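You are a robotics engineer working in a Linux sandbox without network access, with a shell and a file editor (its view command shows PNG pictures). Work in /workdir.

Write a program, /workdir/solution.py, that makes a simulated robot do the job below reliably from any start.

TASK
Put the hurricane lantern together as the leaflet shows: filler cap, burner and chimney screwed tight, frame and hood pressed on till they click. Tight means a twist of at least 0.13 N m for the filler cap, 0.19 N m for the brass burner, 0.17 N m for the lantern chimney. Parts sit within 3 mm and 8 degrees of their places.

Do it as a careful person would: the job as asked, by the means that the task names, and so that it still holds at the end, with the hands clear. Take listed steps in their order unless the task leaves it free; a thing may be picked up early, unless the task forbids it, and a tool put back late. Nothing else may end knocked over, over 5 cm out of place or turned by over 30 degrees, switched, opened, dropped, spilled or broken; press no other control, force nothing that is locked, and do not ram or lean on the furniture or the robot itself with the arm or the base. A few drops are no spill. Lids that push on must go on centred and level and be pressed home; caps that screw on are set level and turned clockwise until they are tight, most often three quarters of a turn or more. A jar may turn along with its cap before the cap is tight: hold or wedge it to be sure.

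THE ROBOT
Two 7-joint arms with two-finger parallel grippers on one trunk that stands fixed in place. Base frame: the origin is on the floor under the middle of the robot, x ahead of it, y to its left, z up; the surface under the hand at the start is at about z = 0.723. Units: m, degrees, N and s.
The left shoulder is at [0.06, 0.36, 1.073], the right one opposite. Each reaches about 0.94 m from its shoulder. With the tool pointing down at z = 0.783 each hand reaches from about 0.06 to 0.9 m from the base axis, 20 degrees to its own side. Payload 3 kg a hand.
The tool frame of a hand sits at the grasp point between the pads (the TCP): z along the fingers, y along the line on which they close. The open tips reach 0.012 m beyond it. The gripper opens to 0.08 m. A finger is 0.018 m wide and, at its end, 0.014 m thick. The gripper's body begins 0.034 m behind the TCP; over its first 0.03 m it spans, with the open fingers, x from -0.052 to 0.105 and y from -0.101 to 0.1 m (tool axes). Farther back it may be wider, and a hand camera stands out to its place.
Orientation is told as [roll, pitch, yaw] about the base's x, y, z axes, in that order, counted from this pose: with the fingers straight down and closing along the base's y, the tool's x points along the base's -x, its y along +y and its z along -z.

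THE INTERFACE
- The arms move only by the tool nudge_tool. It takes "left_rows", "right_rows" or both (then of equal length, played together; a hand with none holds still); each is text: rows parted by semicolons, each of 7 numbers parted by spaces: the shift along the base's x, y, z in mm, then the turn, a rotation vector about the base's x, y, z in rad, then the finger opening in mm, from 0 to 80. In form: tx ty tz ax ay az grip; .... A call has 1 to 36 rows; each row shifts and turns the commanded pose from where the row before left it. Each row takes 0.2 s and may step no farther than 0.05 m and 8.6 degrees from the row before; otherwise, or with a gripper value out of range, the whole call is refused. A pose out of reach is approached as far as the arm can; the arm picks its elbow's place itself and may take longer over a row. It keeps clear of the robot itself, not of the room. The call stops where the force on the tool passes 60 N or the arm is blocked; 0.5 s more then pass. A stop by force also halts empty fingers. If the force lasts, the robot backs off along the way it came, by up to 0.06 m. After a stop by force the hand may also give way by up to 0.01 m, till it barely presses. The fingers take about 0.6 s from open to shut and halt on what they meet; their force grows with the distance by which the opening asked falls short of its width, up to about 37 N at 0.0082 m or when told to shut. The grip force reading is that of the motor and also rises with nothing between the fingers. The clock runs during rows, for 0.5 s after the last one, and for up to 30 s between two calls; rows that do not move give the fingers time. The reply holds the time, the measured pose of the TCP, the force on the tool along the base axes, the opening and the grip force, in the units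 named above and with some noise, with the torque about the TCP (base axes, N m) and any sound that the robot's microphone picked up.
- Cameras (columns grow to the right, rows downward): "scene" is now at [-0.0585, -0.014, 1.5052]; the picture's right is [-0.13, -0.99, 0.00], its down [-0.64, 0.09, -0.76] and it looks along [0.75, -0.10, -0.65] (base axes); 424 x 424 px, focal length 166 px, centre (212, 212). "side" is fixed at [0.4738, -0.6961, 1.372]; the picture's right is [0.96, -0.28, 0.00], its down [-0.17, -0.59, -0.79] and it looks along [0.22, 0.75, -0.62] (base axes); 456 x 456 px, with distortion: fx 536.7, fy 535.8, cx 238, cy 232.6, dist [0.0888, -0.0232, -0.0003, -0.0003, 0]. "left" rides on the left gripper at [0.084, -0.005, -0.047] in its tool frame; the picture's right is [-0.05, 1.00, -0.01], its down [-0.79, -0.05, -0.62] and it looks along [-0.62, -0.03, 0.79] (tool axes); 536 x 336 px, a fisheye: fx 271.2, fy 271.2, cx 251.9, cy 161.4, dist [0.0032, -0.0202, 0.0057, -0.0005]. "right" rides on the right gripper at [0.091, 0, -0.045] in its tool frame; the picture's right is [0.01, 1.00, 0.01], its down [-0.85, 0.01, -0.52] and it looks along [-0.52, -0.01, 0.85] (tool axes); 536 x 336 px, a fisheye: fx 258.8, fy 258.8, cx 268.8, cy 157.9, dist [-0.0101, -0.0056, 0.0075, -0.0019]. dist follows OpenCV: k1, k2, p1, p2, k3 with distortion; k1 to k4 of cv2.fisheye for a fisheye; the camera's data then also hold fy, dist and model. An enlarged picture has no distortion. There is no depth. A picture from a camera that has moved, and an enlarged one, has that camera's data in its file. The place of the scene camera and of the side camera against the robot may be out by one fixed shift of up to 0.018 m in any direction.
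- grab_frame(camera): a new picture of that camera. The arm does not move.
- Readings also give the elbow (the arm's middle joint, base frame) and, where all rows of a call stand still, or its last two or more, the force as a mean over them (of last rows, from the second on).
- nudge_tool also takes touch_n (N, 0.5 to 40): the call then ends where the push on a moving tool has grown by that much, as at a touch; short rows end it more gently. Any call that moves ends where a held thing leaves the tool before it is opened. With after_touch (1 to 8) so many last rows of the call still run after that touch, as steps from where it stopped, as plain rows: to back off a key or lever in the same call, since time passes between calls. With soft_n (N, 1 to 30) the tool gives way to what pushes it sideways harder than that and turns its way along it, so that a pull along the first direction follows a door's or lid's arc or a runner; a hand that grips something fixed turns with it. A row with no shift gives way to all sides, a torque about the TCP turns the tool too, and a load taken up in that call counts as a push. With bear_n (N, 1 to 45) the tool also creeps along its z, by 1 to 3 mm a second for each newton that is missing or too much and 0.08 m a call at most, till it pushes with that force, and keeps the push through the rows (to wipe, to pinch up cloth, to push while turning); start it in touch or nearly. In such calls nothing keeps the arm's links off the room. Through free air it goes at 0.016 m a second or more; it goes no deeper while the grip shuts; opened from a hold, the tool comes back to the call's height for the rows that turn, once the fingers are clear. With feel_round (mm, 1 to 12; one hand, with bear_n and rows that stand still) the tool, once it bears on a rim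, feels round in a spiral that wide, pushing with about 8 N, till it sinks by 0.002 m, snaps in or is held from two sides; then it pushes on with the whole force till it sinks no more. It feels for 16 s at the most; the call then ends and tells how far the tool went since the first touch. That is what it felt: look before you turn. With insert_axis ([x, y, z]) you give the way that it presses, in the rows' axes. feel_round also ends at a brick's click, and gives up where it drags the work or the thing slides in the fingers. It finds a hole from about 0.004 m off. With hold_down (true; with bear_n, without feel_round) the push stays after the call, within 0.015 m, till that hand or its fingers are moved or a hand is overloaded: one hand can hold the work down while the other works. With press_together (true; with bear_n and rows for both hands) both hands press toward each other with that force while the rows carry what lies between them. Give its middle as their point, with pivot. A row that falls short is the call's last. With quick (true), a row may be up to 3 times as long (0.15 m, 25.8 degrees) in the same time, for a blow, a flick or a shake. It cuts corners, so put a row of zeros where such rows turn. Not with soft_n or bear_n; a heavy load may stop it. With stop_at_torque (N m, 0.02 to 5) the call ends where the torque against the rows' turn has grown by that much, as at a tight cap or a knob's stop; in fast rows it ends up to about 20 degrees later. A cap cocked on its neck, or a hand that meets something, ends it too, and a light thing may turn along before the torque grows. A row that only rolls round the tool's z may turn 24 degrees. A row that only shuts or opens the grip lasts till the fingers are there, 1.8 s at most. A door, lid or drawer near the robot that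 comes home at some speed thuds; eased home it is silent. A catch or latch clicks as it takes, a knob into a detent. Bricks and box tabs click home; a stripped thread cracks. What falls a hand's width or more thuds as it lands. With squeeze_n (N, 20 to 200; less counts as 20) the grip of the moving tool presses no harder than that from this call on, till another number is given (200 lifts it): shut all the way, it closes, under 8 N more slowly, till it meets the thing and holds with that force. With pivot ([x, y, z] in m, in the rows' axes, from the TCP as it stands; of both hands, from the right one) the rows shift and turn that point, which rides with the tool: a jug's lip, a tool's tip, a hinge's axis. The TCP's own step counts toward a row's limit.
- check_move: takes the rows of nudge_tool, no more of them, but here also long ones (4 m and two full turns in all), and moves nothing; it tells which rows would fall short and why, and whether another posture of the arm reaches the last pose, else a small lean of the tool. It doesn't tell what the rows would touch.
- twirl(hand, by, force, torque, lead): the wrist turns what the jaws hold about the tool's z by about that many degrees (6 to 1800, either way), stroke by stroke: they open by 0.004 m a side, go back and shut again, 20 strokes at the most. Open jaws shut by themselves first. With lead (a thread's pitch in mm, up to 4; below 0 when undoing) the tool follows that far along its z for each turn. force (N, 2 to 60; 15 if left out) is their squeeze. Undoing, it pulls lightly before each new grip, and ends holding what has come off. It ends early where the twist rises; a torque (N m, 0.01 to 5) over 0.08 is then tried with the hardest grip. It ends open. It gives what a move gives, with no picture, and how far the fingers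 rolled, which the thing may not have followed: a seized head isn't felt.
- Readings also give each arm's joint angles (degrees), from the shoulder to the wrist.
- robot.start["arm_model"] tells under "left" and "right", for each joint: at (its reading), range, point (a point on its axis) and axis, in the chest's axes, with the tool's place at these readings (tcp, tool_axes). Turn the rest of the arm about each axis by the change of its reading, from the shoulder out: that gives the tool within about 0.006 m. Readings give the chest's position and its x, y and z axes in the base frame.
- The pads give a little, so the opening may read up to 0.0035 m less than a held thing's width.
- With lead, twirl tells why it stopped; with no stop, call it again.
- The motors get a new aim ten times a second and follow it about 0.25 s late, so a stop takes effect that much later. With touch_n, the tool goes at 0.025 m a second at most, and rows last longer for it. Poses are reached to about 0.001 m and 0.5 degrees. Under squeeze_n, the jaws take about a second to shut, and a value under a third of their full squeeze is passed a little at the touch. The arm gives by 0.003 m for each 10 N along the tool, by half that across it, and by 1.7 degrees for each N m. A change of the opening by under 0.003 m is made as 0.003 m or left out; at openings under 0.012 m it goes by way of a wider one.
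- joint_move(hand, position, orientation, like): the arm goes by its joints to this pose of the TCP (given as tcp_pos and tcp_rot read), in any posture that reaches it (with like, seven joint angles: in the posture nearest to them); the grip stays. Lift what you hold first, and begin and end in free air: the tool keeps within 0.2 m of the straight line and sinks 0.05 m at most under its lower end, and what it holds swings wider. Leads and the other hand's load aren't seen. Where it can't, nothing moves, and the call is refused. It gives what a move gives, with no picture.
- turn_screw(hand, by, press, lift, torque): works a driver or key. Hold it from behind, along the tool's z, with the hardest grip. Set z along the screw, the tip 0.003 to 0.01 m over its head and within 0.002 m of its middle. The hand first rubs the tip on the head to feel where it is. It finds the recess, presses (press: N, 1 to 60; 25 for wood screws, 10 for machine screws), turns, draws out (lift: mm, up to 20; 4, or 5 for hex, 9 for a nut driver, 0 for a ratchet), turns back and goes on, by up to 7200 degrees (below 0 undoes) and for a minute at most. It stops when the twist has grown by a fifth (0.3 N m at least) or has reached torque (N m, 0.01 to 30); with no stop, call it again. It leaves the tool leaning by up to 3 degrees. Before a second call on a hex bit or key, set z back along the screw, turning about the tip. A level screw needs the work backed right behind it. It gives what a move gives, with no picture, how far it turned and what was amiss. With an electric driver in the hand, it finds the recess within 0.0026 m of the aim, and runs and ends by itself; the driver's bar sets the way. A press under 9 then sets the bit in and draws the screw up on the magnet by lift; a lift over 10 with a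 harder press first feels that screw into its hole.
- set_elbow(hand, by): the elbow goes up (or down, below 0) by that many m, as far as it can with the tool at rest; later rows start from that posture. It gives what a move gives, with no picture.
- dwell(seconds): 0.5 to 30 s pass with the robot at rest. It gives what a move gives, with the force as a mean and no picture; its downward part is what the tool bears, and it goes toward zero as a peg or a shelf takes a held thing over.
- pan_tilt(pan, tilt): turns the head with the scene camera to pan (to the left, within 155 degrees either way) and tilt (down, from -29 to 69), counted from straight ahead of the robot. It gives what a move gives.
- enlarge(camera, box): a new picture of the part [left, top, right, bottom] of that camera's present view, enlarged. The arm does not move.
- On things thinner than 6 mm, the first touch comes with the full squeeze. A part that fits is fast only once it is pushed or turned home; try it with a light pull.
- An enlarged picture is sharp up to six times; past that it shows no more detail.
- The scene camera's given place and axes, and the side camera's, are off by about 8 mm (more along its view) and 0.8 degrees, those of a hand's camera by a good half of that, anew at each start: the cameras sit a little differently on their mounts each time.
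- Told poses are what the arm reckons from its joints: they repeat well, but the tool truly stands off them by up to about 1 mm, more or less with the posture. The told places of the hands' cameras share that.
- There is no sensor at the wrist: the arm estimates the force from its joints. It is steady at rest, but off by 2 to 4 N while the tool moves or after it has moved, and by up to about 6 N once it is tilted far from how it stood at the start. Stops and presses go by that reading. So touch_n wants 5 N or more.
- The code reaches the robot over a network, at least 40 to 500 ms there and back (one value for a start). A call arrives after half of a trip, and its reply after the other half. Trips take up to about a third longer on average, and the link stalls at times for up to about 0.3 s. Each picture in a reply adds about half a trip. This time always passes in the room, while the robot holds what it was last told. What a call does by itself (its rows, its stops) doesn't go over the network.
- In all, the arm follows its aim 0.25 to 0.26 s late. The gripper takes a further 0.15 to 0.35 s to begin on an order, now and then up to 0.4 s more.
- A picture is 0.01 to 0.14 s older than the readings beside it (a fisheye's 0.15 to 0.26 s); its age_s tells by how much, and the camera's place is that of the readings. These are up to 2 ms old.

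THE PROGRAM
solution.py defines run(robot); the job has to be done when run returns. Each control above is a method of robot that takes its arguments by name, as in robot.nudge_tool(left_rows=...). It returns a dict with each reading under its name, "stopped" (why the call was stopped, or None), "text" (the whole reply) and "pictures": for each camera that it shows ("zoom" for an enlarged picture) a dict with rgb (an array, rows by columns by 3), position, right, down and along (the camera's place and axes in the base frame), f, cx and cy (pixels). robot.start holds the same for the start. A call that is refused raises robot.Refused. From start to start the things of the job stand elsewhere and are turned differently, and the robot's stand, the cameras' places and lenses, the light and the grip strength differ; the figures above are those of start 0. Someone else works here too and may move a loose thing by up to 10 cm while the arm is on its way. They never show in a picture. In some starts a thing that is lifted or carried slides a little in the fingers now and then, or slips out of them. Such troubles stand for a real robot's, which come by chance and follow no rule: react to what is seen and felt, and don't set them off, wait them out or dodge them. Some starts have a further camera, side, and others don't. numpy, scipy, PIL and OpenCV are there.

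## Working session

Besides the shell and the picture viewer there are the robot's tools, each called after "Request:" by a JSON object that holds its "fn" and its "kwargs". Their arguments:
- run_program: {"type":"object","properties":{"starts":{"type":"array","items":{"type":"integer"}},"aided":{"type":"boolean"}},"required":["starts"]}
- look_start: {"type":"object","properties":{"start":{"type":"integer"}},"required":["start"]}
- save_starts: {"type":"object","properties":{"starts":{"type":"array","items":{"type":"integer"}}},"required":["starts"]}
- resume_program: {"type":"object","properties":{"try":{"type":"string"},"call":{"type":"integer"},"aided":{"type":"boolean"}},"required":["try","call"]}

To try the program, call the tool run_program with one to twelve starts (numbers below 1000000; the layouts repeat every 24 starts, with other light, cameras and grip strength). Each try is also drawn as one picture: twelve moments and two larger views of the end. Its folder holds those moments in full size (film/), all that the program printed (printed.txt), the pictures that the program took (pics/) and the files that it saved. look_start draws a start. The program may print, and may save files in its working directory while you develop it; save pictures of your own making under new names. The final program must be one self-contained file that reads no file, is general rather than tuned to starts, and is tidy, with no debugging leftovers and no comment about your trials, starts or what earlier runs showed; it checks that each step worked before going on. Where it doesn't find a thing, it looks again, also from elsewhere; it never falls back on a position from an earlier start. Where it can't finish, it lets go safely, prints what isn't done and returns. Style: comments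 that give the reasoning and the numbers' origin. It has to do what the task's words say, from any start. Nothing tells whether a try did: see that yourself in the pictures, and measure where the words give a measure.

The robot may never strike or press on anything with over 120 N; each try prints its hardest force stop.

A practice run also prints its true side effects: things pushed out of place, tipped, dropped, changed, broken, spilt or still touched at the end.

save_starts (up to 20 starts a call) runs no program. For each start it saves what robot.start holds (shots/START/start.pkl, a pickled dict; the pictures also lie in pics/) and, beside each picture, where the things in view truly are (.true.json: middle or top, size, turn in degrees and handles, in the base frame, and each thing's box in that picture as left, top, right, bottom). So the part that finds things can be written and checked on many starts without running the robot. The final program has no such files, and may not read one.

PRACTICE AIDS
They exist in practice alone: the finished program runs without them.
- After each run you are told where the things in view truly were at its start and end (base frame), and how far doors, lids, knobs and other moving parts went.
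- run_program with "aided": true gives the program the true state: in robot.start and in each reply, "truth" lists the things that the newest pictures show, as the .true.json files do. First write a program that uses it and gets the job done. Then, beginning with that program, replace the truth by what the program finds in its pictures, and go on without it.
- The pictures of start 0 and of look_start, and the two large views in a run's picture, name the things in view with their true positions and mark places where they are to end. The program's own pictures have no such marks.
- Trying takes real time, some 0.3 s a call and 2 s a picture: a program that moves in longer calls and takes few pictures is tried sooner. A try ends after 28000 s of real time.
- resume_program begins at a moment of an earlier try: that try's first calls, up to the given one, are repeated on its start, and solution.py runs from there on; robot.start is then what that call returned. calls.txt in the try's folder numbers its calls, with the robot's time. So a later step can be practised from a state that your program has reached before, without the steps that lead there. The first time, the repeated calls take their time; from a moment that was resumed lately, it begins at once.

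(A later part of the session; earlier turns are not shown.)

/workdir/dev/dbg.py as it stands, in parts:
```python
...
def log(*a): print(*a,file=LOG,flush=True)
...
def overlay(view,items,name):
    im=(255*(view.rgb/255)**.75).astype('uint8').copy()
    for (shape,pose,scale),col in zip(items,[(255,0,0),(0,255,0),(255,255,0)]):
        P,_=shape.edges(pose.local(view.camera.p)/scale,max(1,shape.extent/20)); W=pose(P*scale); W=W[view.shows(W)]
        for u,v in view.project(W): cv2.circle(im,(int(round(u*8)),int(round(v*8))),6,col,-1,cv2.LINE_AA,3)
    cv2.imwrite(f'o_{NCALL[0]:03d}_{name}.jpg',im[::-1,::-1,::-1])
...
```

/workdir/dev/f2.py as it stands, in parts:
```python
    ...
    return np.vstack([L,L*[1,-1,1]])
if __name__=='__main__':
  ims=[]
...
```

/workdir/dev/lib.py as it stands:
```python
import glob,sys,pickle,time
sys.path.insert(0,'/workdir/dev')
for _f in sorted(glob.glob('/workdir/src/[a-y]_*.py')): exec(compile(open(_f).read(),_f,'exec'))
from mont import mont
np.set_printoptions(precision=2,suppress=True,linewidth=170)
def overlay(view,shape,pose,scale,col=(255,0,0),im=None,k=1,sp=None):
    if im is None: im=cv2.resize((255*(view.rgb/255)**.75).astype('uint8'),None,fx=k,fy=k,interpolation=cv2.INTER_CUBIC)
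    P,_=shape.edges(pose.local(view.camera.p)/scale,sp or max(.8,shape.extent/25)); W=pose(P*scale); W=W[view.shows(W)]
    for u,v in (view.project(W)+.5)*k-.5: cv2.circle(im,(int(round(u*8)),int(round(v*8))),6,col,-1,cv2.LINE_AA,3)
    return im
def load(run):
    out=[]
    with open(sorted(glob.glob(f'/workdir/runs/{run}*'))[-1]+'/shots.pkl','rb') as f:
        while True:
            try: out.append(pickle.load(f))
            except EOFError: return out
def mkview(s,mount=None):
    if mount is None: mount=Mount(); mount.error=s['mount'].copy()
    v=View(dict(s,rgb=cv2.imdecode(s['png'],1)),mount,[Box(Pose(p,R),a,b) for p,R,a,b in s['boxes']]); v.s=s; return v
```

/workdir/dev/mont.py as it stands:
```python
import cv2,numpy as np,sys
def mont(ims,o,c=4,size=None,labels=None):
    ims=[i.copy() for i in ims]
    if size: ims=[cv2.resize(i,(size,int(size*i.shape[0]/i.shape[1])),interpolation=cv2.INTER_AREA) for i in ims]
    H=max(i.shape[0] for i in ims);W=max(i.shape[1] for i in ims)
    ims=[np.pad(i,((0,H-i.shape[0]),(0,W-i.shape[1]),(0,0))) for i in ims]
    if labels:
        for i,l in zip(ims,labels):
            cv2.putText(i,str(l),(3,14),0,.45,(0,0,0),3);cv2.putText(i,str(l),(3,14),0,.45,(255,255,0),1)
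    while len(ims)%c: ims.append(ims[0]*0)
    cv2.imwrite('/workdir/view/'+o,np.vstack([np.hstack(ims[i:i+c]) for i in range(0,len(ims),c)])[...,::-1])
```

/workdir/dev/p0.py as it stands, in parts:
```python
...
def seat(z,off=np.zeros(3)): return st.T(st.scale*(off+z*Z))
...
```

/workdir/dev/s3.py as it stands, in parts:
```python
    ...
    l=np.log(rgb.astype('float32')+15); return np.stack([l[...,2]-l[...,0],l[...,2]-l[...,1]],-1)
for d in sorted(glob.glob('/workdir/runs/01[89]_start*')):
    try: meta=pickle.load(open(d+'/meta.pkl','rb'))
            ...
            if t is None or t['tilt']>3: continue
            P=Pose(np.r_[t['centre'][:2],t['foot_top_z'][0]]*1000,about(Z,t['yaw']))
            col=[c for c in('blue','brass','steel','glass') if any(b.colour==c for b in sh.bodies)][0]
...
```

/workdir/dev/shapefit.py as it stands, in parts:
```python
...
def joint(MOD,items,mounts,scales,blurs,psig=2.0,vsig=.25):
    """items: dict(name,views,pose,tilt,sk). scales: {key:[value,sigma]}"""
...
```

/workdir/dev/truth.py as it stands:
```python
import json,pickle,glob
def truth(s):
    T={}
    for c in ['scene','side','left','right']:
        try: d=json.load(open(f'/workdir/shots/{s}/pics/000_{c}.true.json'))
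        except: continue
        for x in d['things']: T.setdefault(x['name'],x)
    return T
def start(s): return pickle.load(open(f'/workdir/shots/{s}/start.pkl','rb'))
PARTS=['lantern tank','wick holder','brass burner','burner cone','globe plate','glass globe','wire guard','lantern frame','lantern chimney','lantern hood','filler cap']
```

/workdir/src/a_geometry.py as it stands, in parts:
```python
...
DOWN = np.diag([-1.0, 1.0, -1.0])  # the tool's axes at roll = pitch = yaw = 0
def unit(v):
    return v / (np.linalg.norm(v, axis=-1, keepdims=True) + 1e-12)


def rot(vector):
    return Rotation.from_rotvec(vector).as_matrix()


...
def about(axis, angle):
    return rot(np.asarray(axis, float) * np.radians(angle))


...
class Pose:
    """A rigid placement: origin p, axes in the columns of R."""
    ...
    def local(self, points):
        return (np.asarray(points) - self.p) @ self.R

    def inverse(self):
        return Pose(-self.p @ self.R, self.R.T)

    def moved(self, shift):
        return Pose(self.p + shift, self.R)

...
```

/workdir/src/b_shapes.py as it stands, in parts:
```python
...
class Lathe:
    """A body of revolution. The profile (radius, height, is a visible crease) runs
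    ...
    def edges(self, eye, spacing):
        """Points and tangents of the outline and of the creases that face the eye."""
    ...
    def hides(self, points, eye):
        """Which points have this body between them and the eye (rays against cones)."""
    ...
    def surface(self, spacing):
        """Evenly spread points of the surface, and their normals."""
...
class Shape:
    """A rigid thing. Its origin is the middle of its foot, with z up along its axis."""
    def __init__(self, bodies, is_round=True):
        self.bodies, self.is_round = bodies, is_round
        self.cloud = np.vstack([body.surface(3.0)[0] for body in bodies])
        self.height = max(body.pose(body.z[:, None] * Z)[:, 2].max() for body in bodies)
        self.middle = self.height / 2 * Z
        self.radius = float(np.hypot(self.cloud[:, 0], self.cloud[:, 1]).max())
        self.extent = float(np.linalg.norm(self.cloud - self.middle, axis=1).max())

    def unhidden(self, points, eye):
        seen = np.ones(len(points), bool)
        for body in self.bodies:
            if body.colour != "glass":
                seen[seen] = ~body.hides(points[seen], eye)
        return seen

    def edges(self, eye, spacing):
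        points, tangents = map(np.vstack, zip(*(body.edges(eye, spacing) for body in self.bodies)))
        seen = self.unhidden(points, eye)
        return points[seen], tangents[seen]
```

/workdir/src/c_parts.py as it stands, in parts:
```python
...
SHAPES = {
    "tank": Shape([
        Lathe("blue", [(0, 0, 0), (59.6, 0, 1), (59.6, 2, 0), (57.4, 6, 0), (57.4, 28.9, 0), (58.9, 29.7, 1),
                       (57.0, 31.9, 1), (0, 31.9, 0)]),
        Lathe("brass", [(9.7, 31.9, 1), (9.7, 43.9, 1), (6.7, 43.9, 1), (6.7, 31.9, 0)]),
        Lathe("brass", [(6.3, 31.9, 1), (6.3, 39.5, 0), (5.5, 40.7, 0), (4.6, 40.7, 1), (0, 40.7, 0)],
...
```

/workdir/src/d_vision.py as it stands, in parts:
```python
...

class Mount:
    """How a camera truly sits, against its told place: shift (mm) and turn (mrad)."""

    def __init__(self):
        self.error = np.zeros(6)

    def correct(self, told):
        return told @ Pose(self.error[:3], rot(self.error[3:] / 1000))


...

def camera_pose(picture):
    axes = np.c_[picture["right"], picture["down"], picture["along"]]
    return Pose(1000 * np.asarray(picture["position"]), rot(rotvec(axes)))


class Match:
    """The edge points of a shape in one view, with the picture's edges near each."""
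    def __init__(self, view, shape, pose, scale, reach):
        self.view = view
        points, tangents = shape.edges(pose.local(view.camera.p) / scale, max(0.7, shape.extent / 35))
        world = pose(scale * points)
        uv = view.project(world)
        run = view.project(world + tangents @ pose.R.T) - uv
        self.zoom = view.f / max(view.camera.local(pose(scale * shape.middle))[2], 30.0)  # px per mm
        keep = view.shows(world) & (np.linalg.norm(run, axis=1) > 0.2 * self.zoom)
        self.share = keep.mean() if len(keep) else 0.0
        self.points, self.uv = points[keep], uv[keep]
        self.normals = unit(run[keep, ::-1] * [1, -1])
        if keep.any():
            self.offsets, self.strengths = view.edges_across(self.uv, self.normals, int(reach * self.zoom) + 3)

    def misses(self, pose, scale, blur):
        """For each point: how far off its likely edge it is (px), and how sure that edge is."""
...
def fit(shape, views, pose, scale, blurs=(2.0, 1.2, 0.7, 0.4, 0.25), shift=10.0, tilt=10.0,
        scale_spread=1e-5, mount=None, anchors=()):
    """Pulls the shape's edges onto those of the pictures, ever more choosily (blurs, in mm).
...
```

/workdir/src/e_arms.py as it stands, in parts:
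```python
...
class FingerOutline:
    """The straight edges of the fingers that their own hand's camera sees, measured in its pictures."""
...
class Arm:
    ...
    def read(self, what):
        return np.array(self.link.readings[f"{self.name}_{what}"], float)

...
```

```bash
cd /workdir/dev && cat > s1.py <<'E'
from lib import *
S=[s for r in sys.argv[1:] for s in load('019_start'+r[:-1]) if s['tag']=='cal' and s['cam'][0]==r[-1]]
ims=[cv2.imdecode(s['png'],1)[::-1,::-1] for s in S]
mont(ims,'a.png',8,size=220,labels=[s['tag']+' f%d'%s['f'] for s in S])
E
python3 s1.py 38r 40r 36l 39r 45l 43r; python3 - <<'E'
from truth import *
import numpy as np
from lib import *
o=[]
for s in range(24):
    st=start(s)
    for c in('left','right'):
        p=st['pictures'][c]; T=Pose(1000*np.array(st[c+'_tcp_pos']),Rotation.from_euler('xyz',st[c+'_tcp_rot'],degrees=True).as_matrix()@DOWN); seat=T.inverse()@camera_pose(p)
        a=np.arctan2(-seat.R[0,2],seat.R[2,2])+(336-p['cy'])/p['f']
        o.append([np.degrees(a),seat.p[2]+seat.p[0]/np.tan(a),seat.p[2]+(seat.p[0]-9)/np.tan(a),np.degrees(a-336/p['f'])])
print(np.percentile(o,[0,10,50,90,100],axis=0))
E
```

```text
[[ 65.11 -29.38 -31.29 -11.22]
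 [ 68.42 -26.67 -28.68  -7.27]
 [ 72.32 -20.22 -23.08  -3.21]
 [ 76.54 -10.75 -14.4    2.19]
 [ 77.98  -8.63 -12.37   4.  ]]
```

View /workdir/view/a.png

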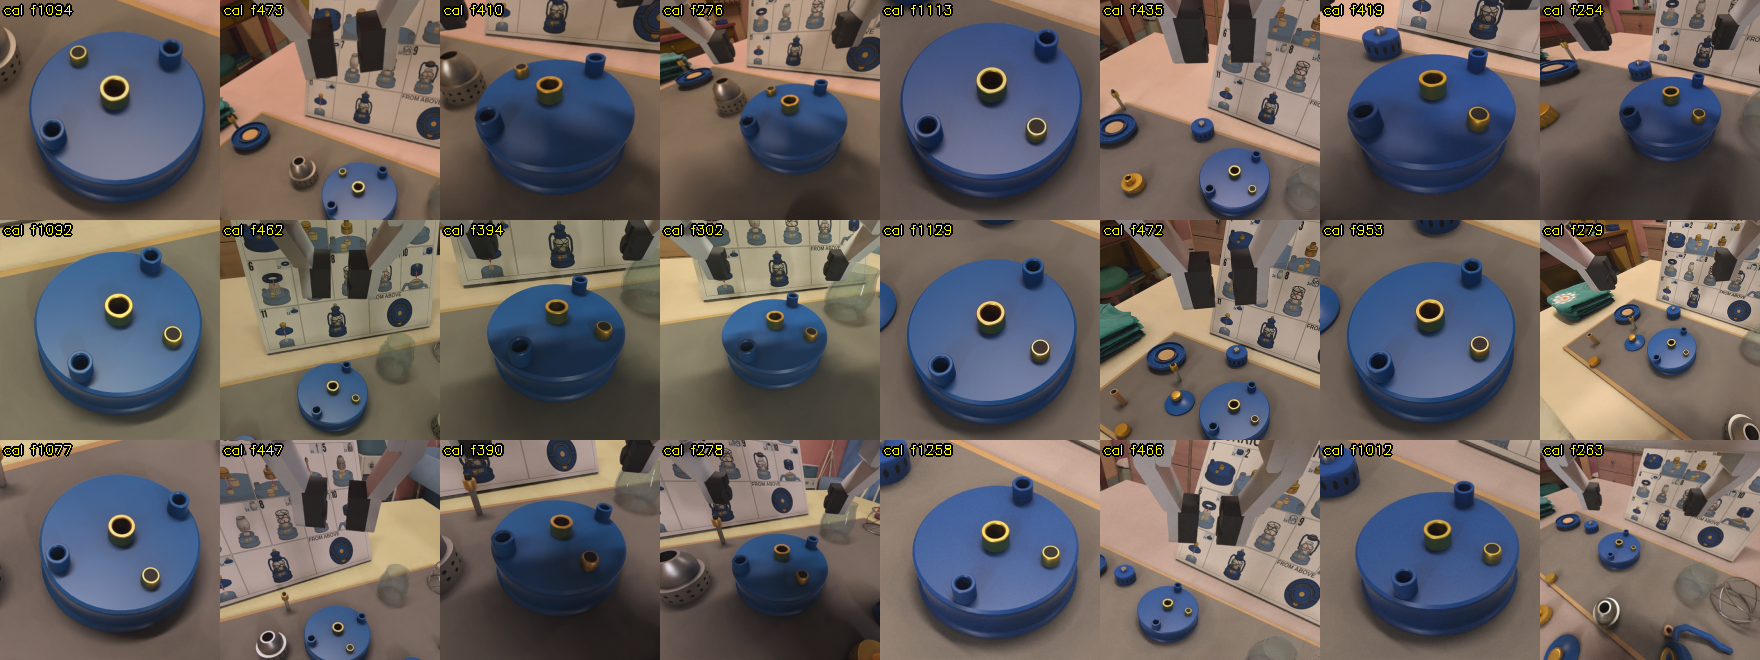

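```bash
cd /workdir && python3 - <<'E'
s=open('src/d_vision.py').read()
a=s.index('class Mount:'); b=s.index('def camera_pose')
s=s[:a]+'''DIRECTIONS = 8  # the coarse search sorts edges into so many directions
COLOURS = ("blue", "brass", "plain")


def ramp(value, low, high):
    return np.clip((value - low) / (high - low), 0, 1)


def chroma(rgb):
    """How much bluer than red, and than green, whatever the brightness."""
    level = np.log(rgb.astype(np.float32) + 15)
    return level[..., 2:] - level[..., :2]


def edge_strength(across, whole, grain):
    """From 0 to 1, for a slope that stands out of the grain and lies mostly across a line."""
    clear = across ** 2 / (across ** 2 + (2.5 * grain) ** 2)
    bold = 0.6 + 0.4 * across / (across + 0.05)
    return clear * bold * np.square(np.square(np.square(across / (whole + 1e-6))))


class Mount:
    """A camera's own errors: the shift (mm) and turn (mrad) against its told place, and its tint."""

    def __init__(self):
        self.error = np.zeros(6)
        self.tint = np.zeros(2)

    def correct(self, told):
        return told @ Pose(self.error[:3], rot(self.error[3:] / 1000))


class View:
    """An enlarged picture, which is a plain pinhole view. The boxes are what blocks it."""

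    def __init__(self, picture, mount, boxes=()):
        self.rgb, self.mount, self.boxes = picture["rgb"], mount, boxes
        self.told = camera_pose(picture)
        self.f = picture["f"]
        self.centre = np.array([picture["cx"], picture["cy"]]) - 0.5
        # In the logarithm an edge is as strong in the hand's shadow as in the light.
        level = cv2.GaussianBlur(np.log(self.rgb.astype(np.float32) + 25), (0, 0), 1.0)
        self.slope_x = cv2.Sobel(level, -1, 1, 0, scale=1 / 8)
        self.slope_y = cv2.Sobel(level, -1, 0, 1, scale=1 / 8)
        self.grain = max(0.002, float(np.median(np.sqrt((self.slope_x ** 2 + self.slope_y ** 2).sum(2)))))
        self.clue_maps = {}

    @property
    def camera(self):
        return self.mount.correct(self.told)

    def project(self, points):
        q = self.camera.local(points)
        return self.centre + self.f * q[..., :2] / np.maximum(q[..., 2:], 1.0)

    def zoom(self, point):
        """Pixels to a mm at this point."""
        return self.f / max(self.camera.local(point)[2], 30.0)

    def shows(self, points):
        """Which points are inside the picture and not behind the hand."""
        uv = self.project(points)
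        seen = ((uv > 3) & (uv < np.array(self.rgb.shape[1::-1]) - 4)).all(-1)
        eye = self.camera.p
        for box in self.boxes if seen.any() else ():
            seen[seen] = ~box.hides(points[seen], eye)
        return seen

    def edges_across(self, uv, normals, reach):
        """Offsets (px) and strengths of the edges that cross each normal squarely."""
        steps = np.arange(-reach - 1, reach + 2, dtype=np.float32)
        at = (uv[:, None] + steps[:, None] * normals[:, None]).astype(np.float32)
        sx = cv2.remap(self.slope_x, at, None, cv2.INTER_LINEAR)
        sy = cv2.remap(self.slope_y, at, None, cv2.INTER_LINEAR)
        nx, ny = normals.astype(np.float32).T[:, :, None, None]
        across = np.sqrt(((sx * nx + sy * ny) ** 2).sum(2))
        whole = np.sqrt((sx ** 2 + sy ** 2).sum(2))[:, 1:-1]
        low, mid, high = across[:, :-2], across[:, 1:-1], across[:, 2:]
        peak = (mid >= low) & (mid > high)
        offsets = steps[1:-1] + peak * 0.5 * (high - low) / np.maximum(2 * mid - low - high, 1e-9)
        return offsets, peak * edge_strength(mid, whole, self.grain)

    def colours(self, rgb):
        """How well pixels agree with each of COLOURS. Against the table, the enamel's blue
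        stands 0.25 to 0.6 over its green and the brass's 0.2 to 0.9 under it, unless it glares."""
        over_red, over_green = np.moveaxis(chroma(rgb) - self.mount.tint, -1, 0)
        blue = ramp(over_green, 0.1, 0.25) * ramp(over_red, 0.2, 0.45)
        brass = np.maximum(ramp(-over_green, 0.12, 0.35), ramp(rgb[..., :2].min(-1).astype(float), 215, 245))
        return [blue, brass, ramp(np.hypot(over_red, over_green), 0.5, 0.25)]

    def clues(self, slack):
        """Half-size maps of each edge direction and each colour within slack (px) of a pixel.
        They hold 0 where the picture tells nothing, else 1 to 255."""
        size = 2 * max(1, round(slack / 2)) + 1
        if size not in self.clue_maps:
            rgb, sx, sy = (cv2.resize(layer, None, fx=0.5, fy=0.5, interpolation=cv2.INTER_AREA)
                           for layer in (self.rgb, self.slope_x, self.slope_y))
            xx, xy, yy = (sx * sx).sum(2), (sx * sy).sum(2), (sy * sy).sum(2)
            disc = cv2.getStructuringElement(cv2.MORPH_ELLIPSE, (size, size))
            layers = []
            for turn in np.pi * np.arange(DIRECTIONS, dtype=np.float32) / DIRECTIONS:
                across = np.sqrt(abs(xx * np.sin(turn) ** 2 - xy * np.sin(2 * turn) + yy * np.cos(turn) ** 2))
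                near = cv2.dilate(edge_strength(across, np.sqrt(xx + yy), self.grain), disc)
                layers.append(near - 0.7 * cv2.blur(near, (7 * size, 7 * size)))  # in clutter anything matches
            layers += [cv2.dilate(layer, disc) for layer in self.colours(rgb)]
            v, u = 2 * np.indices(xx.shape) + 0.5
            rays = np.dstack([u - self.centre[0], v - self.centre[1], np.full(xx.shape, self.f)])
            told = self.shows(self.camera(300 * unit(rays)))
            self.clue_maps[size] = ((1 + 254 * np.clip(layers, 0, 1)) * told).astype(np.uint8)
        return self.clue_maps[size]

    def tally(self, spots, offsets, layers, slack):
        """With a pattern of clues set on each spot: how many are borne out, and how many in view."""
        maps = self.clues(slack * self.zoom(spots.mean(0)))
        camera = self.camera
        q, t = camera.local(spots).astype(np.float32), (offsets @ camera.R).astype(np.float32)
        factor = np.float32(self.f / 2) / np.maximum(q[:, 2:] + t[:, 2], 1)
        u, v = (np.clip((q[:, k, None] + t[:, k]) * factor + np.float32(self.centre[k] / 2 + 0.25),
                        0, maps.shape[2 - k] - 1).astype(np.int32) for k in (0, 1))
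        found = maps.take((np.int32(layers) * maps.shape[1] + v) * maps.shape[2] + u)
        return np.array([found.sum(1) / 255, np.count_nonzero(found, 1)])

    def tally_edges(self, spots, offsets, tangents, slack):
        points = spots.mean(0) + offsets
        du, dv = (self.project(points + tangents) - self.project(points)).T
        return self.tally(spots, offsets, np.rint(np.arctan2(dv, du) / np.pi * DIRECTIONS) % DIRECTIONS, slack)


'''+s[b:]
s=s.replace("self.zoom = view.f / max(view.camera.local(pose(scale * shape.middle))[2], 30.0)  # px per mm","self.zoom = view.zoom(pose(scale * shape.middle))")
s+='''

def resting_turns(shape, tilts):
    """Orientations at these tilts, so close that no point moves over 12 mm from one to the next."""
    turns = []
    for tilt in tilts:
        sweep = shape.extent * (abs(np.sin(np.radians(tilt))) if shape.is_round else 1)
        count = int(np.clip(2 * np.pi * sweep / 12, 8, 36)) if sweep > 1 else 1
        turns += [about(Z, 360 * k / count) @ about(X, tilt) for k in range(count)]
    return turns


def search(shape, scale, views, floor, tilts, lift=0.0, slack=2.5, count=5):
    """Tries the shape on every point of the floor and returns the likeliest poses."""
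    layer = DIRECTIONS + COLOURS.index(shape.colour)
    patches = np.unique(floor[:, :2] // 90 @ [1, 1000], return_inverse=True)[1]
    turns = resting_turns(shape, tilts)
    found = []
    for patch in range(patches.max() + 1):
        ground = floor[patches == patch]
        seeing = [view for view in views if view.shows(ground[::37] + shape.middle).mean() > 0.3]
        for R in turns if seeing else ():
            spots = ground + scale * shape.rest(R) + lift * Z
            swatch = scale * shape.swatch @ R.T
            hits, tried = sum(view.tally(spots, swatch, layer, slack) for view in seeing)
            colour = hits / (tried + 1)
            spots, colour = spots[colour > 0.5], colour[colour > 0.5]
            if not len(spots):
                continue
            total = 0
            for view in seeing:
                points, tangents = shape.edges((view.camera.p - spots.mean(0)) @ R / scale, shape.extent / 7)
                total = total + view.tally_edges(spots, scale * points @ R.T, tangents @ R.T, slack)
            score = colour * total[0] / (total[1] + 30)  # a few edge points prove little
            found.append((score.max(), Pose(spots[score.argmax()], R)))
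    best = []
    for score, pose in sorted(found, key=lambda entry: -entry[0]):
        near = [other for other in best if np.linalg.norm(other(shape.middle) - pose(shape.middle)) < shape.extent]
        if len(near) < min(2, len(turns)) and len(best) < count:
            pose.score = score
            best.append(pose)
    return best
'''
open('src/d_vision.py','w').write(s)
s=open('src/b_shapes.py').read()
s=s.replace('''axis=1).max())

''','''axis=1).max())
        # The main colour, and a dozen points that have it.
        self.colour = next((colour for colour in ("blue", "brass") if colour in [b.colour for b in bodies]), "plain")
        coloured = np.vstack([b.surface(3.0)[0] for b in bodies if self.colour in (b.colour, "plain")])
        self.swatch = coloured[np.random.default_rng(0).choice(len(coloured), 12)]

    def rest(self, R):
        """From the point of the ground under the middle to the origin, when it rests turned so."""
        offset = -R @ self.middle
        offset[2] = -(self.cloud @ R[2]).min()
        return offset

''')
open('src/b_shapes.py','w').write(s)
E
cd dev; cat > c3.py <<'E'
from lib import *
def find_fingers(mount,A):
    g=np.arange(-13,13.1,1.); spots=np.stack(np.meshgrid(g,g,g*1.3),-1).reshape(-1,3); tot=0
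    for v,o,P in A:
        pts,tn=o.edges(None,None); tot=tot+v.tally_edges(P.p-spots@v.told.R.T,pts@P.R.T,tn@P.R.T,.6)
    sc=tot[0]/(tot[1]+60); mount.error[:3]=spots[sc.argmax()]; return sc.max()
if __name__=='__main__':
  for d in sorted(glob.glob('/workdir/runs/01[89]_start*')):
    S=load(d.split('/')[-1]); t=S[-1]['truth']['tank']; G=Pose(np.r_[t['centre'][:2],t['foot_top_z'][0]]*1000,about(Z,t['yaw']))
    for cam in('left','right'):
        m=Mount(); V=[mkview(s,m) for s in S if s['cam']==cam and s['tag']=='cal']
        if len(V)<4: continue
        A=[(v,FingerOutline(v.s['width']),Pose(*v.s['tool'])) for v in V[1::2]]
        for a in A: a[0].boxes=[]
        t0=time.time(); sc=find_fingers(m,A); e0=m.error[:3].copy(); t1=time.time()-t0
        F=fit(SHAPES['tank'],V[::2],G,1,blurs=(5,3,2),tilt=.05,scale_spread=.03)
        F=fit(SHAPES['tank'],V[::2],F.pose,F.scale,blurs=(1.2,.7,.7,.4,.25,.25),tilt=.05,scale_spread=.03,mount=m,anchors=A)
        print(d[-2:],cam[0],'%.2f'%sc,e0,m.error,F.pose.p-G.p,'%.3f %.2f'%(F.scale,F.support),[round(Match(*a,1,1).misses(a[2],1,.3)[2].mean(),2).item() for a in A],int(np.linalg.norm(V[2].camera.p-G.p)))
E
python3 c3.py
```

```text
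24 l 0.47 [-3.   0.   1.3] [-4.02  0.96  1.82  5.92  7.97  3.69] [-0.1  -0.66  1.05] 0.979 0.67 [0.61, 0.63] 164
24 r 0.50 [ 4.  -3.   3.9] [ 4.34 -3.15  3.97 -0.76 -1.46  1.53] [-0.05  0.17 -0.09] 0.980 0.67 [0.55, 0.56] 162
25 l 0.47 [ 5.  -4.   1.3] [ 4.71 -3.31  1.35  1.51  4.27 -0.48] [-0.61  0.41  0.14] 0.968 0.70 [0.61, 0.65] 165
25 r 0.50 [1.  0.  2.6] [ 0.48 -0.7   2.32 -3.86  6.86 -4.23] [-0.19  0.64 -0.4 ] 0.972 0.69 [0.64, 0.66] 165
26 l 0.50 [ 2.  -4.  -2.6] [ 1.85 -3.87 -1.48 -3.49 -0.32  0.25] [-0.3  -0.65 -0.08] 1.046 0.69 [0.59, 0.65] 168
26 r 0.51 [-6.   1.   3.9] [-6.05  0.83  3.79 -0.53 -1.07 -0.8 ] [ 0.02 -0.19 -0.15] 1.048 0.67 [0.66, 0.69] 163
27 l 0.45 [ 2.  -4.  -3.9] [ 1.42 -4.55 -3.01 -5.47  2.47  0.98] [-0.   -0.23  0.17] 0.982 0.67 [0.59, 0.59] 170
27 r 0.49 [ 2. -2.  0.] [ 0.55 -1.25  0.08  4.33  7.98 -3.15] [-0.14 -0.1   0.33] 0.981 0.71 [0.61, 0.61] 166
28 l 0.47 [ 2.   1.  -1.3] [ 1.73  0.32 -1.83 -4.83 -1.29  5.01] [ 0.06 -0.69 -0.16] 0.991 0.68 [0.56, 0.56] 168
28 r 0.49 [-2.   0.   1.3] [-1.39 -0.13  1.4  -4.11  0.49  4.84] [-1.01  0.74 -0.97] 0.987 0.70 [0.63, 0.65] 165
29 l 0.51 [-2.   0.   5.2] [-1.55 -0.25  4.9  -0.85  0.02  1.91] [ 0.53  1.03 -0.23] 0.975 0.71 [0.56, 0.58] 162
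29 r 0.50 [ 0.  -5.   3.9] [-0.33 -5.45  3.67 -0.29  2.61 -5.47] [ 0.18  0.1  -0.24] 0.973 0.72 [0.54, 0.71] 161
30 l 0.45 [-2.   0.   1.3] [-2.15  0.46  1.17  3.4  -0.04 -7.32] [0.47 0.75 0.25] 0.987 0.64 [0.5, 0.54] 166
30 r 0.46 [ 8.   2.  -3.9] [ 8.33  1.58 -3.79 -5.38 -4.98  1.77] [ 0.6   0.25 -0.33] 0.989 0.66 [0.57, 0.59] 170
32 l 0.42 [-4.  -3.   5.2] [-3.77 -2.92  4.34  8.46 -0.24 11.22] [ 0.42 -0.36  0.59] 1.035 0.69 [0.51, 0.6] 162
32 r 0.49 [-2.   1.  -3.9] [-1.12 -0.2  -4.14 -7.48 -1.96  5.68] [-0.02 -0.33  0.24] 1.036 0.69 [0.51, 0.7] 170
33 l 0.48 [-4.   6.  -2.6] [-4.03  5.51 -2.86  0.84 -1.63  1.38] [0.   0.82 0.27] 0.974 0.69 [0.57, 0.61] 171
33 r 0.44 [ 1.  -4.  -1.3] [  0.8   -5.35  -0.77 -10.49   5.75  -1.35] [-0.42  0.14  0.14] 0.973 0.65 [0.45, 0.56] 165
35 l 0.49 [ 3.  -3.  -3.9] [ 3.14 -3.18 -4.84  0.87  3.52  8.78] [0.17 0.17 0.1 ] 0.973 0.71 [0.68, 0.69] 172
36 l 0.49 [ 4.  -2.  -3.9] [ 2.97 -2.36 -4.32  2.14  9.58 -2.78] [ 0.15  1.19 -1.82] 1.036 0.70 [0.62, 0.56] 170
36 r 0.50 [-1.  -1.   2.6] [-1.43 -1.51  2.4  -2.6   0.26 -6.18] [ 1.96  2.25 -3.41] 1.047 0.75 [0.65, 0.72] 316
37 l 0.44 [-1.  -5.  -1.3] [-0.82 -5.25 -0.41 -7.7  -2.26  3.54] [0.02 0.33 1.05] 1.033 0.61 [0.4, 0.62] 166
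37 r 0.46 [ 0.  -1.  -2.6] [ 0.1  -0.61 -2.56 -5.3  -5.03 -5.17] [ 0.71 -0.28  1.23] 1.030 0.71 [0.31, 0.72] 317
38 l 0.47 [ 2.  -2.   3.9] [ 2.39 -1.48  3.63  3.52 -8.13 -5.16] [-0.9  -0.51 -1.16] 1.039 0.69 [0.58, 0.56] 163
38 r 0.50 [ 5.  -1.   9.1] [ 4.31 -1.8   8.57 -3.74  7.49  2.76] [-0.04  0.24 -0.05] 1.036 0.68 [0.57, 0.69] 159
39 l 0.42 [ 1.  -1.  -5.2] [ 1.27 -0.71 -4.13 -2.07 -7.67 -6.97] [-0.93 -0.6   0.08] 0.998 0.69 [0.48, 0.56] 171
39 r 0.49 [1.  0.  6.5] [ 0.61 -0.3   6.89 -9.43  5.5  -0.96] [-1.94 -0.    4.13] 0.987 0.74 [0.63, 0.49] 302
40 l 0.48 [ 3.   2.  -1.3] [ 3.31  1.92 -1.85 -1.75 -0.24  2.19] [-0.83 -0.71  0.33] 1.046 0.65 [0.61, 0.62] 168
40 r 0.47 [ 1.  -5.  10.4] [ 0.34 -5.25 10.    3.61  6.08 -3.53] [-0.51  0.24  0.03] 1.045 0.69 [0.53, 0.66] 156
41 l 0.48 [ 1.  -3.   3.9] [ 1.04 -2.77  3.58  4.31  0.8   0.13] [0.13 0.35 0.69] 0.971 0.70 [0.53, 0.65] 162
41 r 0.48 [-2.  -1.  -2.6] [-0.7  -1.51 -2.05 -5.35 -9.05 -0.69] [-0.3   0.51  0.01] 0.969 0.73 [0.6, 0.55] 308
42 l 0.46 [ 4.  -2.  -7.8] [ 3.85 -1.78 -7.04  1.41 -2.    1.22] [-0.64  0.33  0.07] 0.989 0.65 [0.56, 0.62] 173
42 r 0.44 [-2.   6.   7.8] [-2.36  5.49  8.12 -2.9   2.7   5.93] [-0.69  0.88 -0.31] 0.993 0.67 [0.48, 0.51] 160
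43 l 0.46 [ 0.  -4.   5.2] [-0.6  -4.31  5.02 -0.41 -2.38 -8.98] [-0.79  0.41 -0.93] 0.999 0.66 [0.49, 0.61] 161
43 r 0.46 [ 5.   0.  -3.9] [ 5.09 -0.58 -4.32 -3.13 -5.67 -3.  ] [-0.96 -2.07  3.65] 0.985 0.73 [0.44, 0.52] 324
44 l 0.46 [ 2.  -1.   3.9] [ 2.65 -1.08  4.34 -1.   -4.72 -5.72] [ 0.04  0.94 -0.37] 0.998 0.66 [0.58, 0.66] 162
44 r 0.50 [ 3.   1.  -3.9] [ 2.71  0.21 -4.11 -5.06  0.03 -2.66] [-0.68 -0.18  0.23] 0.996 0.69 [0.62, 0.67] 172
45 l 0.46 [ 1.  -4.   1.3] [  0.97  -4.45   2.38 -10.15   7.48   4.34] [-0.59 -1.78  0.71] 0.976 0.70 [0.49, 0.59] 163
45 r 0.45 [-2.   2.   5.2] [ -1.38   1.28   5.49  -3.96 -12.53  -1.12] [-0.63 -0.   -0.99] 0.976 0.62 [0.46, 0.51] 161
46 l 0.45 [-2.  -3.  -1.3] [-0.66 -3.79 -0.55 -9.14 -9.74 -2.94] [0.27 0.03 0.44] 0.968 0.67 [0.56, 0.63] 167
46 r 0.47 [ 3.   0.  -5.2] [ 1.6  -0.5  -4.54 -9.01  9.51 -3.  ] [-0.54  1.08  3.35] 0.964 0.73 [0.55, 0.58] 297
47 l 0.46 [-2.  -3.  -7.8] [-2.41 -2.43 -8.38  9.08  1.75 -3.21] [ 0.05 -0.43  0.7 ] 1.047 0.65 [0.53, 0.62] 174
47 r 0.47 [5.  0.  1.3] [ 4.31  0.25  1.03  3.07  4.79 -8.84] [ 0.08 -0.94  0.95] 1.046 0.71 [0.6, 0.37] 217
```

```bash
cd /workdir/dev; grep -h "reach\|short" ../runs/019_start36/log.txt | head -2 | cut -c1-400; cat > c4.py <<'E'
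from c3 import *
CAL={}
for d in sorted(glob.glob('/workdir/runs/01[89]_start*')):
    S=load(d.split('/')[-1]); t=S[-1]['truth']['tank']; G=Pose(np.r_[t['centre'][:2],t['foot_top_z'][0]]*1000,about(Z,t['yaw'])); c={'dir':d.split('/')[-1],'scale':(t['foot_top_z'][1]-t['foot_top_z'][0])/.047}; first=True
    for cam in('left','right'):
        m=Mount(); V=[mkview(s,m) for s in S if s['cam']==cam and s['tag']=='cal']; W=[mkview(s,m) for s in S if s['cam']==cam and s['tag'][:4]=='surv']
        A=[(v,FingerOutline(v.s['width']),Pose(*v.s['tool'])) for v in V[1::2]]
        for a in A: a[0].boxes=[]
        if A: find_fingers(m,A)
        VV=V[::2]+[w for w in W if w.shows(G.p[None])[0]]
        if A and first:
            F=fit(SHAPES['tank'],VV,G,1,blurs=(5,3,2),tilt=.05,scale_spread=.03); F=fit(SHAPES['tank'],VV,F.pose,F.scale,blurs=(1.2,.7,.7,.4,.25,.25),tilt=.05,scale_spread=.03,mount=m,anchors=A)
        else: F=fit(SHAPES['tank'],VV,G if first else F.pose,c['scale'],blurs=(3,2,2,1.2,.7,.7,.4,.25,.25)[2*bool(A):],tilt=.05,shift=.3,scale_spread=.01 if first else 1e-5,mount=m,anchors=A)
        first=False; c['scale']=F.scale; c[cam]=m.error; c['T']=(F.pose.p,F.pose.R); print(d[-2:],cam[0],F.pose.p-G.p,'%.3f'%F.scale,end=' ')
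    print(); CAL[int(d[-2:])]=c
pickle.dump(CAL,open('cal.pkl','wb'))
E
python3 c4.py; cat > t1.py <<'E'
from lib import *
CAL=pickle.load(open('cal.pkl','rb'))
def setup(k):
    c=CAL[k]; S=load(c['dir']); M={h:Mount() for h in('left','right')}
    V=[mkview(s,M[s['cam']]) for s in S if s['tag'][:4]=='surv']
    for h in M: M[h].error=c[h].copy(); M[h].tint=np.median([chroma(v.rgb[::8,::8]) for v in V if v.mount is M[h]],(0,1,2))
    return c,S,M,V,S[-1]['truth']
if __name__=='__main__':
  for k in map(int,sys.argv[1:]):
    c,S,M,V,T=setup(k); s=c['scale']; z=c['T'][0][2]-3
    floor=np.stack(np.meshgrid(np.arange(495,985,2.5),np.arange(-440,620,2.5),[z]),-1).reshape(-1,3)
    for n,sh in SHAPES.items():
        if n=='tank': continue
        t0=time.time(); C=search(sh,s,V,floor,(0,75) if n=='frame' else (0,),lift=14*(n=='plate')); t1=time.time()-t0
        o=[]
        for P in C:
            vs=[v for v in V if v.shows(P(sh.middle)[None])[0]]; F=fit(sh,vs,P,s,blurs=(3,2,1.2,.7,.5))
            o.append('%s%.2f/%.2f'%('*' if np.linalg.norm(F.pose(s*sh.middle)-np.array(T[n]['centre'])*1000)<(12 if n=='frame' else 4) else ' ',P.score,F.support))
        print(k,n.ljust(7),'t%2d'%T[n]['tilt'],'%.1f %.1f'%(t1,time.time()-t0-t1),' '.join(o))
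E
python3 t1.py 36 37 47
```

```text
  #61 nudge t89.6  r [707.4 130. 996.6] [ 0.2 -4.4 35.1] F[-1.2 0.8 -1.6] M[-0.09 -0.2 -0.14] w10.2 g0.0 ['right hand out of reach, approached as far as the arm can: row 18 (row 18: the arm is stretched; short by 0.034 m and 2.0 degrees)']
  #64 nudge t92.3  r [725.1 144.6 933. ] [ 0.5 -8.4 35.1] F[0. 0.9 0.2] M[-0.09 0.03 -0.06] w80.1 g0.0 ['right hand out of reach, approached as far as the arm can: row 3 (row 3: the arm is stretched; short by 0.02 m and 1.0 degrees)']
24 l [ 0.2  -0.62  1.  ] 0.979 24 r [-0.19 -0.15  0.46] 0.979 
25 l [-1.11  0.8   0.73] 0.966 25 r [-0.73  0.55  0.6 ] 0.966 
26 l [ 0.01 -0.68 -0.04] 1.045 26 r [-0.77 -0.47  0.45] 1.045 
27 l [ 0.03 -0.11  0.14] 0.981 27 r [-0.15 -0.12  0.38] 0.981 
28 l [-0.05 -0.66  0.24] 0.989 28 r [-0.52  0.36 -0.72] 0.989 
29 l [-0.21  1.55 -0.21] 0.975 29 r [ 0.27  0.26 -0.36] 0.975 
30 l [-0.26  1.16  1.27] 0.984 30 r [0.36 0.72 0.64] 0.984 
31 l [ 0.1  -0.01 -0.18] 1.030 31 r [ 0.08 -0.01 -0.18] 1.030 
32 l [ 0.59 -0.27  0.62] 1.036 32 r [-0.07 -0.59  0.34] 1.036 
33 l [0.06 0.91 0.58] 0.972 33 r [-0.18  0.08  0.32] 0.972 
34 l [ 0.42  0.09 -0.25] 0.968 34 r [ 0.4   0.05 -0.28] 0.968 
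35 l [-0.73  0.38  1.04] 0.969 35 r [ 0.35 -0.21  0.7 ] 0.969 
36 l [ 3.32 -0.53 -2.06] 1.033 36 r [ 1.31  0.62 -1.58] 1.033 
37 l [0.1  0.34 1.12] 1.033 37 r [0.42 0.03 0.6 ] 1.033 
38 l [-1.78 -0.37 -0.54] 1.035 38 r [-0.43 -0.1   0.19] 1.035 
39 l [-1.27 -0.32  0.56] 0.996 39 r [-0.21 -0.55  1.25] 0.996 
40 l [ 0.08 -0.62 -0.14] 1.048 40 r [ 0.33  0.21 -0.37] 1.048 
41 l [-1.44  0.66  1.83] 0.966 41 r [-0.81 -0.06  1.28] 0.966 
42 l [-0.62  0.58  0.16] 0.989 42 r [-0.97  0.4   0.55] 0.989 
43 l [-0.96  0.45 -0.75] 0.998 43 r [ 0.51 -0.12  0.08] 0.998 
44 l [ 0.25  1.2  -0.34] 0.997 44 r [ 0.66  1.2  -0.29] 0.997 
45 l [-0.5  -1.39  0.84] 0.974 45 r [-0.76 -0.76 -0.06] 0.974 
46 l [-0.12  0.17  1.02] 0.965 46 r [0.21 0.52 2.15] 0.965 
47 l [ 0.69 -0.48  0.18] 1.048 47 r [ 0.73 -0.24 -0.01] 1.048 
36 cap     t 0 2.1 0.2  0.58/0.62  0.46/0.29  0.30/0.17  0.30/0.26  0.25/0.26
36 burner  t 0 0.2 0.3  0.57/0.66  0.28/0.17  0.26/0.16  0.22/0.10  0.17/0.34
36 wick    t 0 0.3 0.3 *0.51/0.72  0.32/0.43  0.31/0.31  0.29/0.24  0.25/0.17
36 cone    t 0 0.5 0.4 *0.56/0.45  0.30/0.20  0.26/0.18  0.25/0.30  0.25/0.24
36 plate   t 0 0.6 0.8 *0.48/0.56  0.23/0.11  0.17/0.13  0.16/0.06  0.15/0.08
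36 globe   t 0 0.5 0.4 *0.42/0.34  0.32/0.19  0.26/0.15  0.23/0.20  0.22/0.14
36 guard   t 0 0.7 0.6 *0.55/0.44  0.27/0.25  0.23/0.14  0.21/0.10  0.20/0.12
36 frame   t74 18.1 0.8 *0.44/0.58 *0.39/0.58  0.24/0.11  0.24/0.15  0.20/0.25
36 chimney t 0 0.2 0.5 *0.59/0.76  0.36/0.20  0.26/0.16  0.25/0.17  0.25/0.13
36 hood    t 0 0.2 0.4  0.52/0.61  0.41/0.26  0.24/0.13  0.22/0.24  0.21/0.22
37 cap     t 0 2.1 0.2 *0.55/0.59  0.47/0.22  0.25/0.19  0.25/0.22  0.24/0.19
37 burner  t 0 0.2 0.3 *0.56/0.58  0.25/0.17  0.25/0.20  0.19/0.16  0.18/0.18
37 wick    t47 0.3 0.3  0.28/0.42  0.26/0.30  0.26/0.17  0.26/0.32  0.23/0.24
37 cone    t 0 0.5 0.4 *0.53/0.67  0.31/0.17  0.25/0.15  0.25/0.19  0.25/0.13
37 plate   t 0 0.2 0.7 *0.48/0.52  0.19/0.09  0.17/0.07  0.13/0.10  0.13/0.10
37 globe   t 0 0.4 0.3 *0.31/0.22  0.31/0.19  0.29/0.14  0.21/0.15  0.21/0.10
37 guard   t 0 0.6 0.4 *0.51/0.47  0.23/0.23  0.21/0.11  0.20/0.10  0.20/0.13
37 frame   t77 17.3 0.8 *0.42/0.59 *0.28/0.58  0.18/0.09  0.18/0.10  0.17/0.16
37 chimney t 0 0.3 0.4 *0.57/0.63  0.33/0.23  0.25/0.28  0.25/0.21  0.21/0.13
37 hood    t 0 0.3 0.4 *0.55/0.63  0.37/0.22  0.31/0.15  0.23/0.14  0.21/0.22
47 cap     t 0 3.0 0.3 *0.63/0.60  0.38/0.26  0.34/0.36  0.31/0.29  0.28/0.24
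47 burner  t15 0.2 0.4 *0.48/0.58  0.26/0.14  0.25/0.16  0.24/0.16  0.19/0.14
47 wick    t 0 0.4 0.4  0.32/0.13 *0.29/0.58  0.26/0.23  0.25/0.23  0.25/0.23
47 cone    t 0 0.6 0.4 *0.56/0.63  0.27/0.15  0.26/0.29  0.25/0.22  0.24/0.17
47 plate   t 0 0.5 1.0 *0.49/0.51  0.20/0.13  0.18/0.07  0.12/0.06  0.11/0.09
47 globe   t 0 0.5 0.3 *0.36/0.34  0.32/0.23  0.25/0.19  0.22/0.15  0.22/0.13
47 guard   t 0 0.7 0.5 *0.51/0.46  0.28/0.26  0.26/0.16  0.20/0.10  0.20/0.15
47 frame   t75 18.5 1.1 *0.40/0.64 *0.39/0.65  0.22/0.23  0.21/0.25  0.21/0.09
47 chimney t 0 0.3 0.4 *0.54/0.65  0.30/0.31  0.22/0.26  0.20/0.19  0.18/0.14
47 hood    t 0 0.3 0.4 *0.51/0.70  0.34/0.23  0.28/0.35  0.22/0.17  0.17/0.07
```

```bash
cd /workdir/dev; cat > m5.py <<'E'
from t1 import *
from shapefit import joint
def auto(sh):
    rs=sorted({r for b in sh.bodies for r in b.r if r}); zs=sorted({z for b in sh.bodies for z in b.z if z})
    def f(p):
        return [Lathe(b.colour,[(p[rs.index(r)] if r else 0,p[len(rs)+zs.index(z)] if z else 0,c) for r,z,c in b.profile],b.pose) for b in sh.bodies]
    return f,np.array(rs+zs)
names=['cap','burner','wick','cone','plate','globe','guard','chimney','hood']
MOD={n:auto(SHAPES[n]) for n in names}
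MOD['guard']=(lambda p:[Lathe('steel',[(p[0]+p[1]*np.cos(a),z+p[1]*np.sin(a),0) for a in np.radians(np.arange(-90,316,45))]) for z in (p[3],p[2])],np.array([37.8,1.5,47.6,1.5]))
P0={n:MOD[n][1].copy() for n in MOD}
DATA=[]
for k in range(36,48):
    c=CAL[k]; S=load(c['dir']); DATA.append((k,c,[s for s in S if s['tag'] in names],S[-1]['truth']))
ims=[]
for n in sys.argv[1:]:
    items=[]; scales={}
    for k,c,S,T in DATA:
        t=T[n]
        if t['tilt']>2: continue
        V=[mkview(s) for s in S if s['tag']==n]
        for v in V: v.mount.error=c[v.s['cam']]
        G=Pose(np.r_[t['centre'][:2],t['foot_top_z'][0]]*1000); F=fit(SHAPES[n],V,G,c['scale'],tilt=.05)
        items.append(dict(name=n,views=V,pose=F.pose,tilt=.05,sk=k,zs=.5,G=G,k=k)); scales[k]=[c['scale'],1e-4]
    D=np.array([it['pose'].p-it['G'].p for it in items]); M={n:MOD[n]}
    print(joint(M,items,[],scales,[.4]*4+[.25]*4,vsig=.4)); D2=np.array([it['pose'].p-it['G'].p for it in items])
    print(' err',D.mean(0),D.std(0),D2.mean(0),D2.std(0),'height',np.mean([np.diff(T[n]['foot_top_z'])[0]*1000/c['scale'] for k,c,S,T in DATA if T[n]['tilt']<2]).round(2)); print(' ',P0[n]); print(' ',M[n][1])
    sh=Shape(M[n][0](M[n][1]))
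    for j,it in enumerate(items[:6]):
        v=it['views'][0]; ims.append((overlay(v,sh,it['pose'].moved(it['dv'][0]),scales[it['sk']][0]) if j%3==0 else (255*(v.rgb/255)**.75).astype('uint8'))[::-1,::-1][60:-60,60:-60])
mont(ims,'a.png',6,size=310)
E
python3 m5.py cap burner wick cone chimney hood >/tmp/o.txt; cat /tmp/o.txt; python3 m5.py plate globe guard
```

```text
Traceback (most recent call last):
  File "/workdir/dev/m5.py", line 26, in <module>
    print(joint(M,items,[],scales,[.4]*4+[.25]*4,vsig=.4)); D2=np.array([it['pose'].p-it['G'].p for it in items])
          ~~~~~^^^^^^^^^^^^^^^^^^^^^^^^^^^^^^^^^^^^^^^^^^
  File "/workdir/dev/shapefit.py", line 46, in joint
    I=np.r_[idx[n],idx[id(v.mount)],idx['s',it['sk']],idx[id(it)],idx[id(it),id(v)]]
                   ~~~^^^^^^^^^^^^^
KeyError: 139815490092544
Traceback (most recent call last):
  File "/workdir/dev/m5.py", line 26, in <module>
    print(joint(M,items,[],scales,[.4]*4+[.25]*4,vsig=.4)); D2=np.array([it['pose'].p-it['G'].p for it in items])
          ~~~~~^^^^^^^^^^^^^^^^^^^^^^^^^^^^^^^^^^^^^^^^^^
  File "/workdir/dev/shapefit.py", line 46, in joint
    I=np.r_[idx[n],idx[id(v.mount)],idx['s',it['sk']],idx[id(it)],idx[id(it),id(v)]]
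                   ~~~^^^^^^^^^^^^^
KeyError: 139648294649344
```

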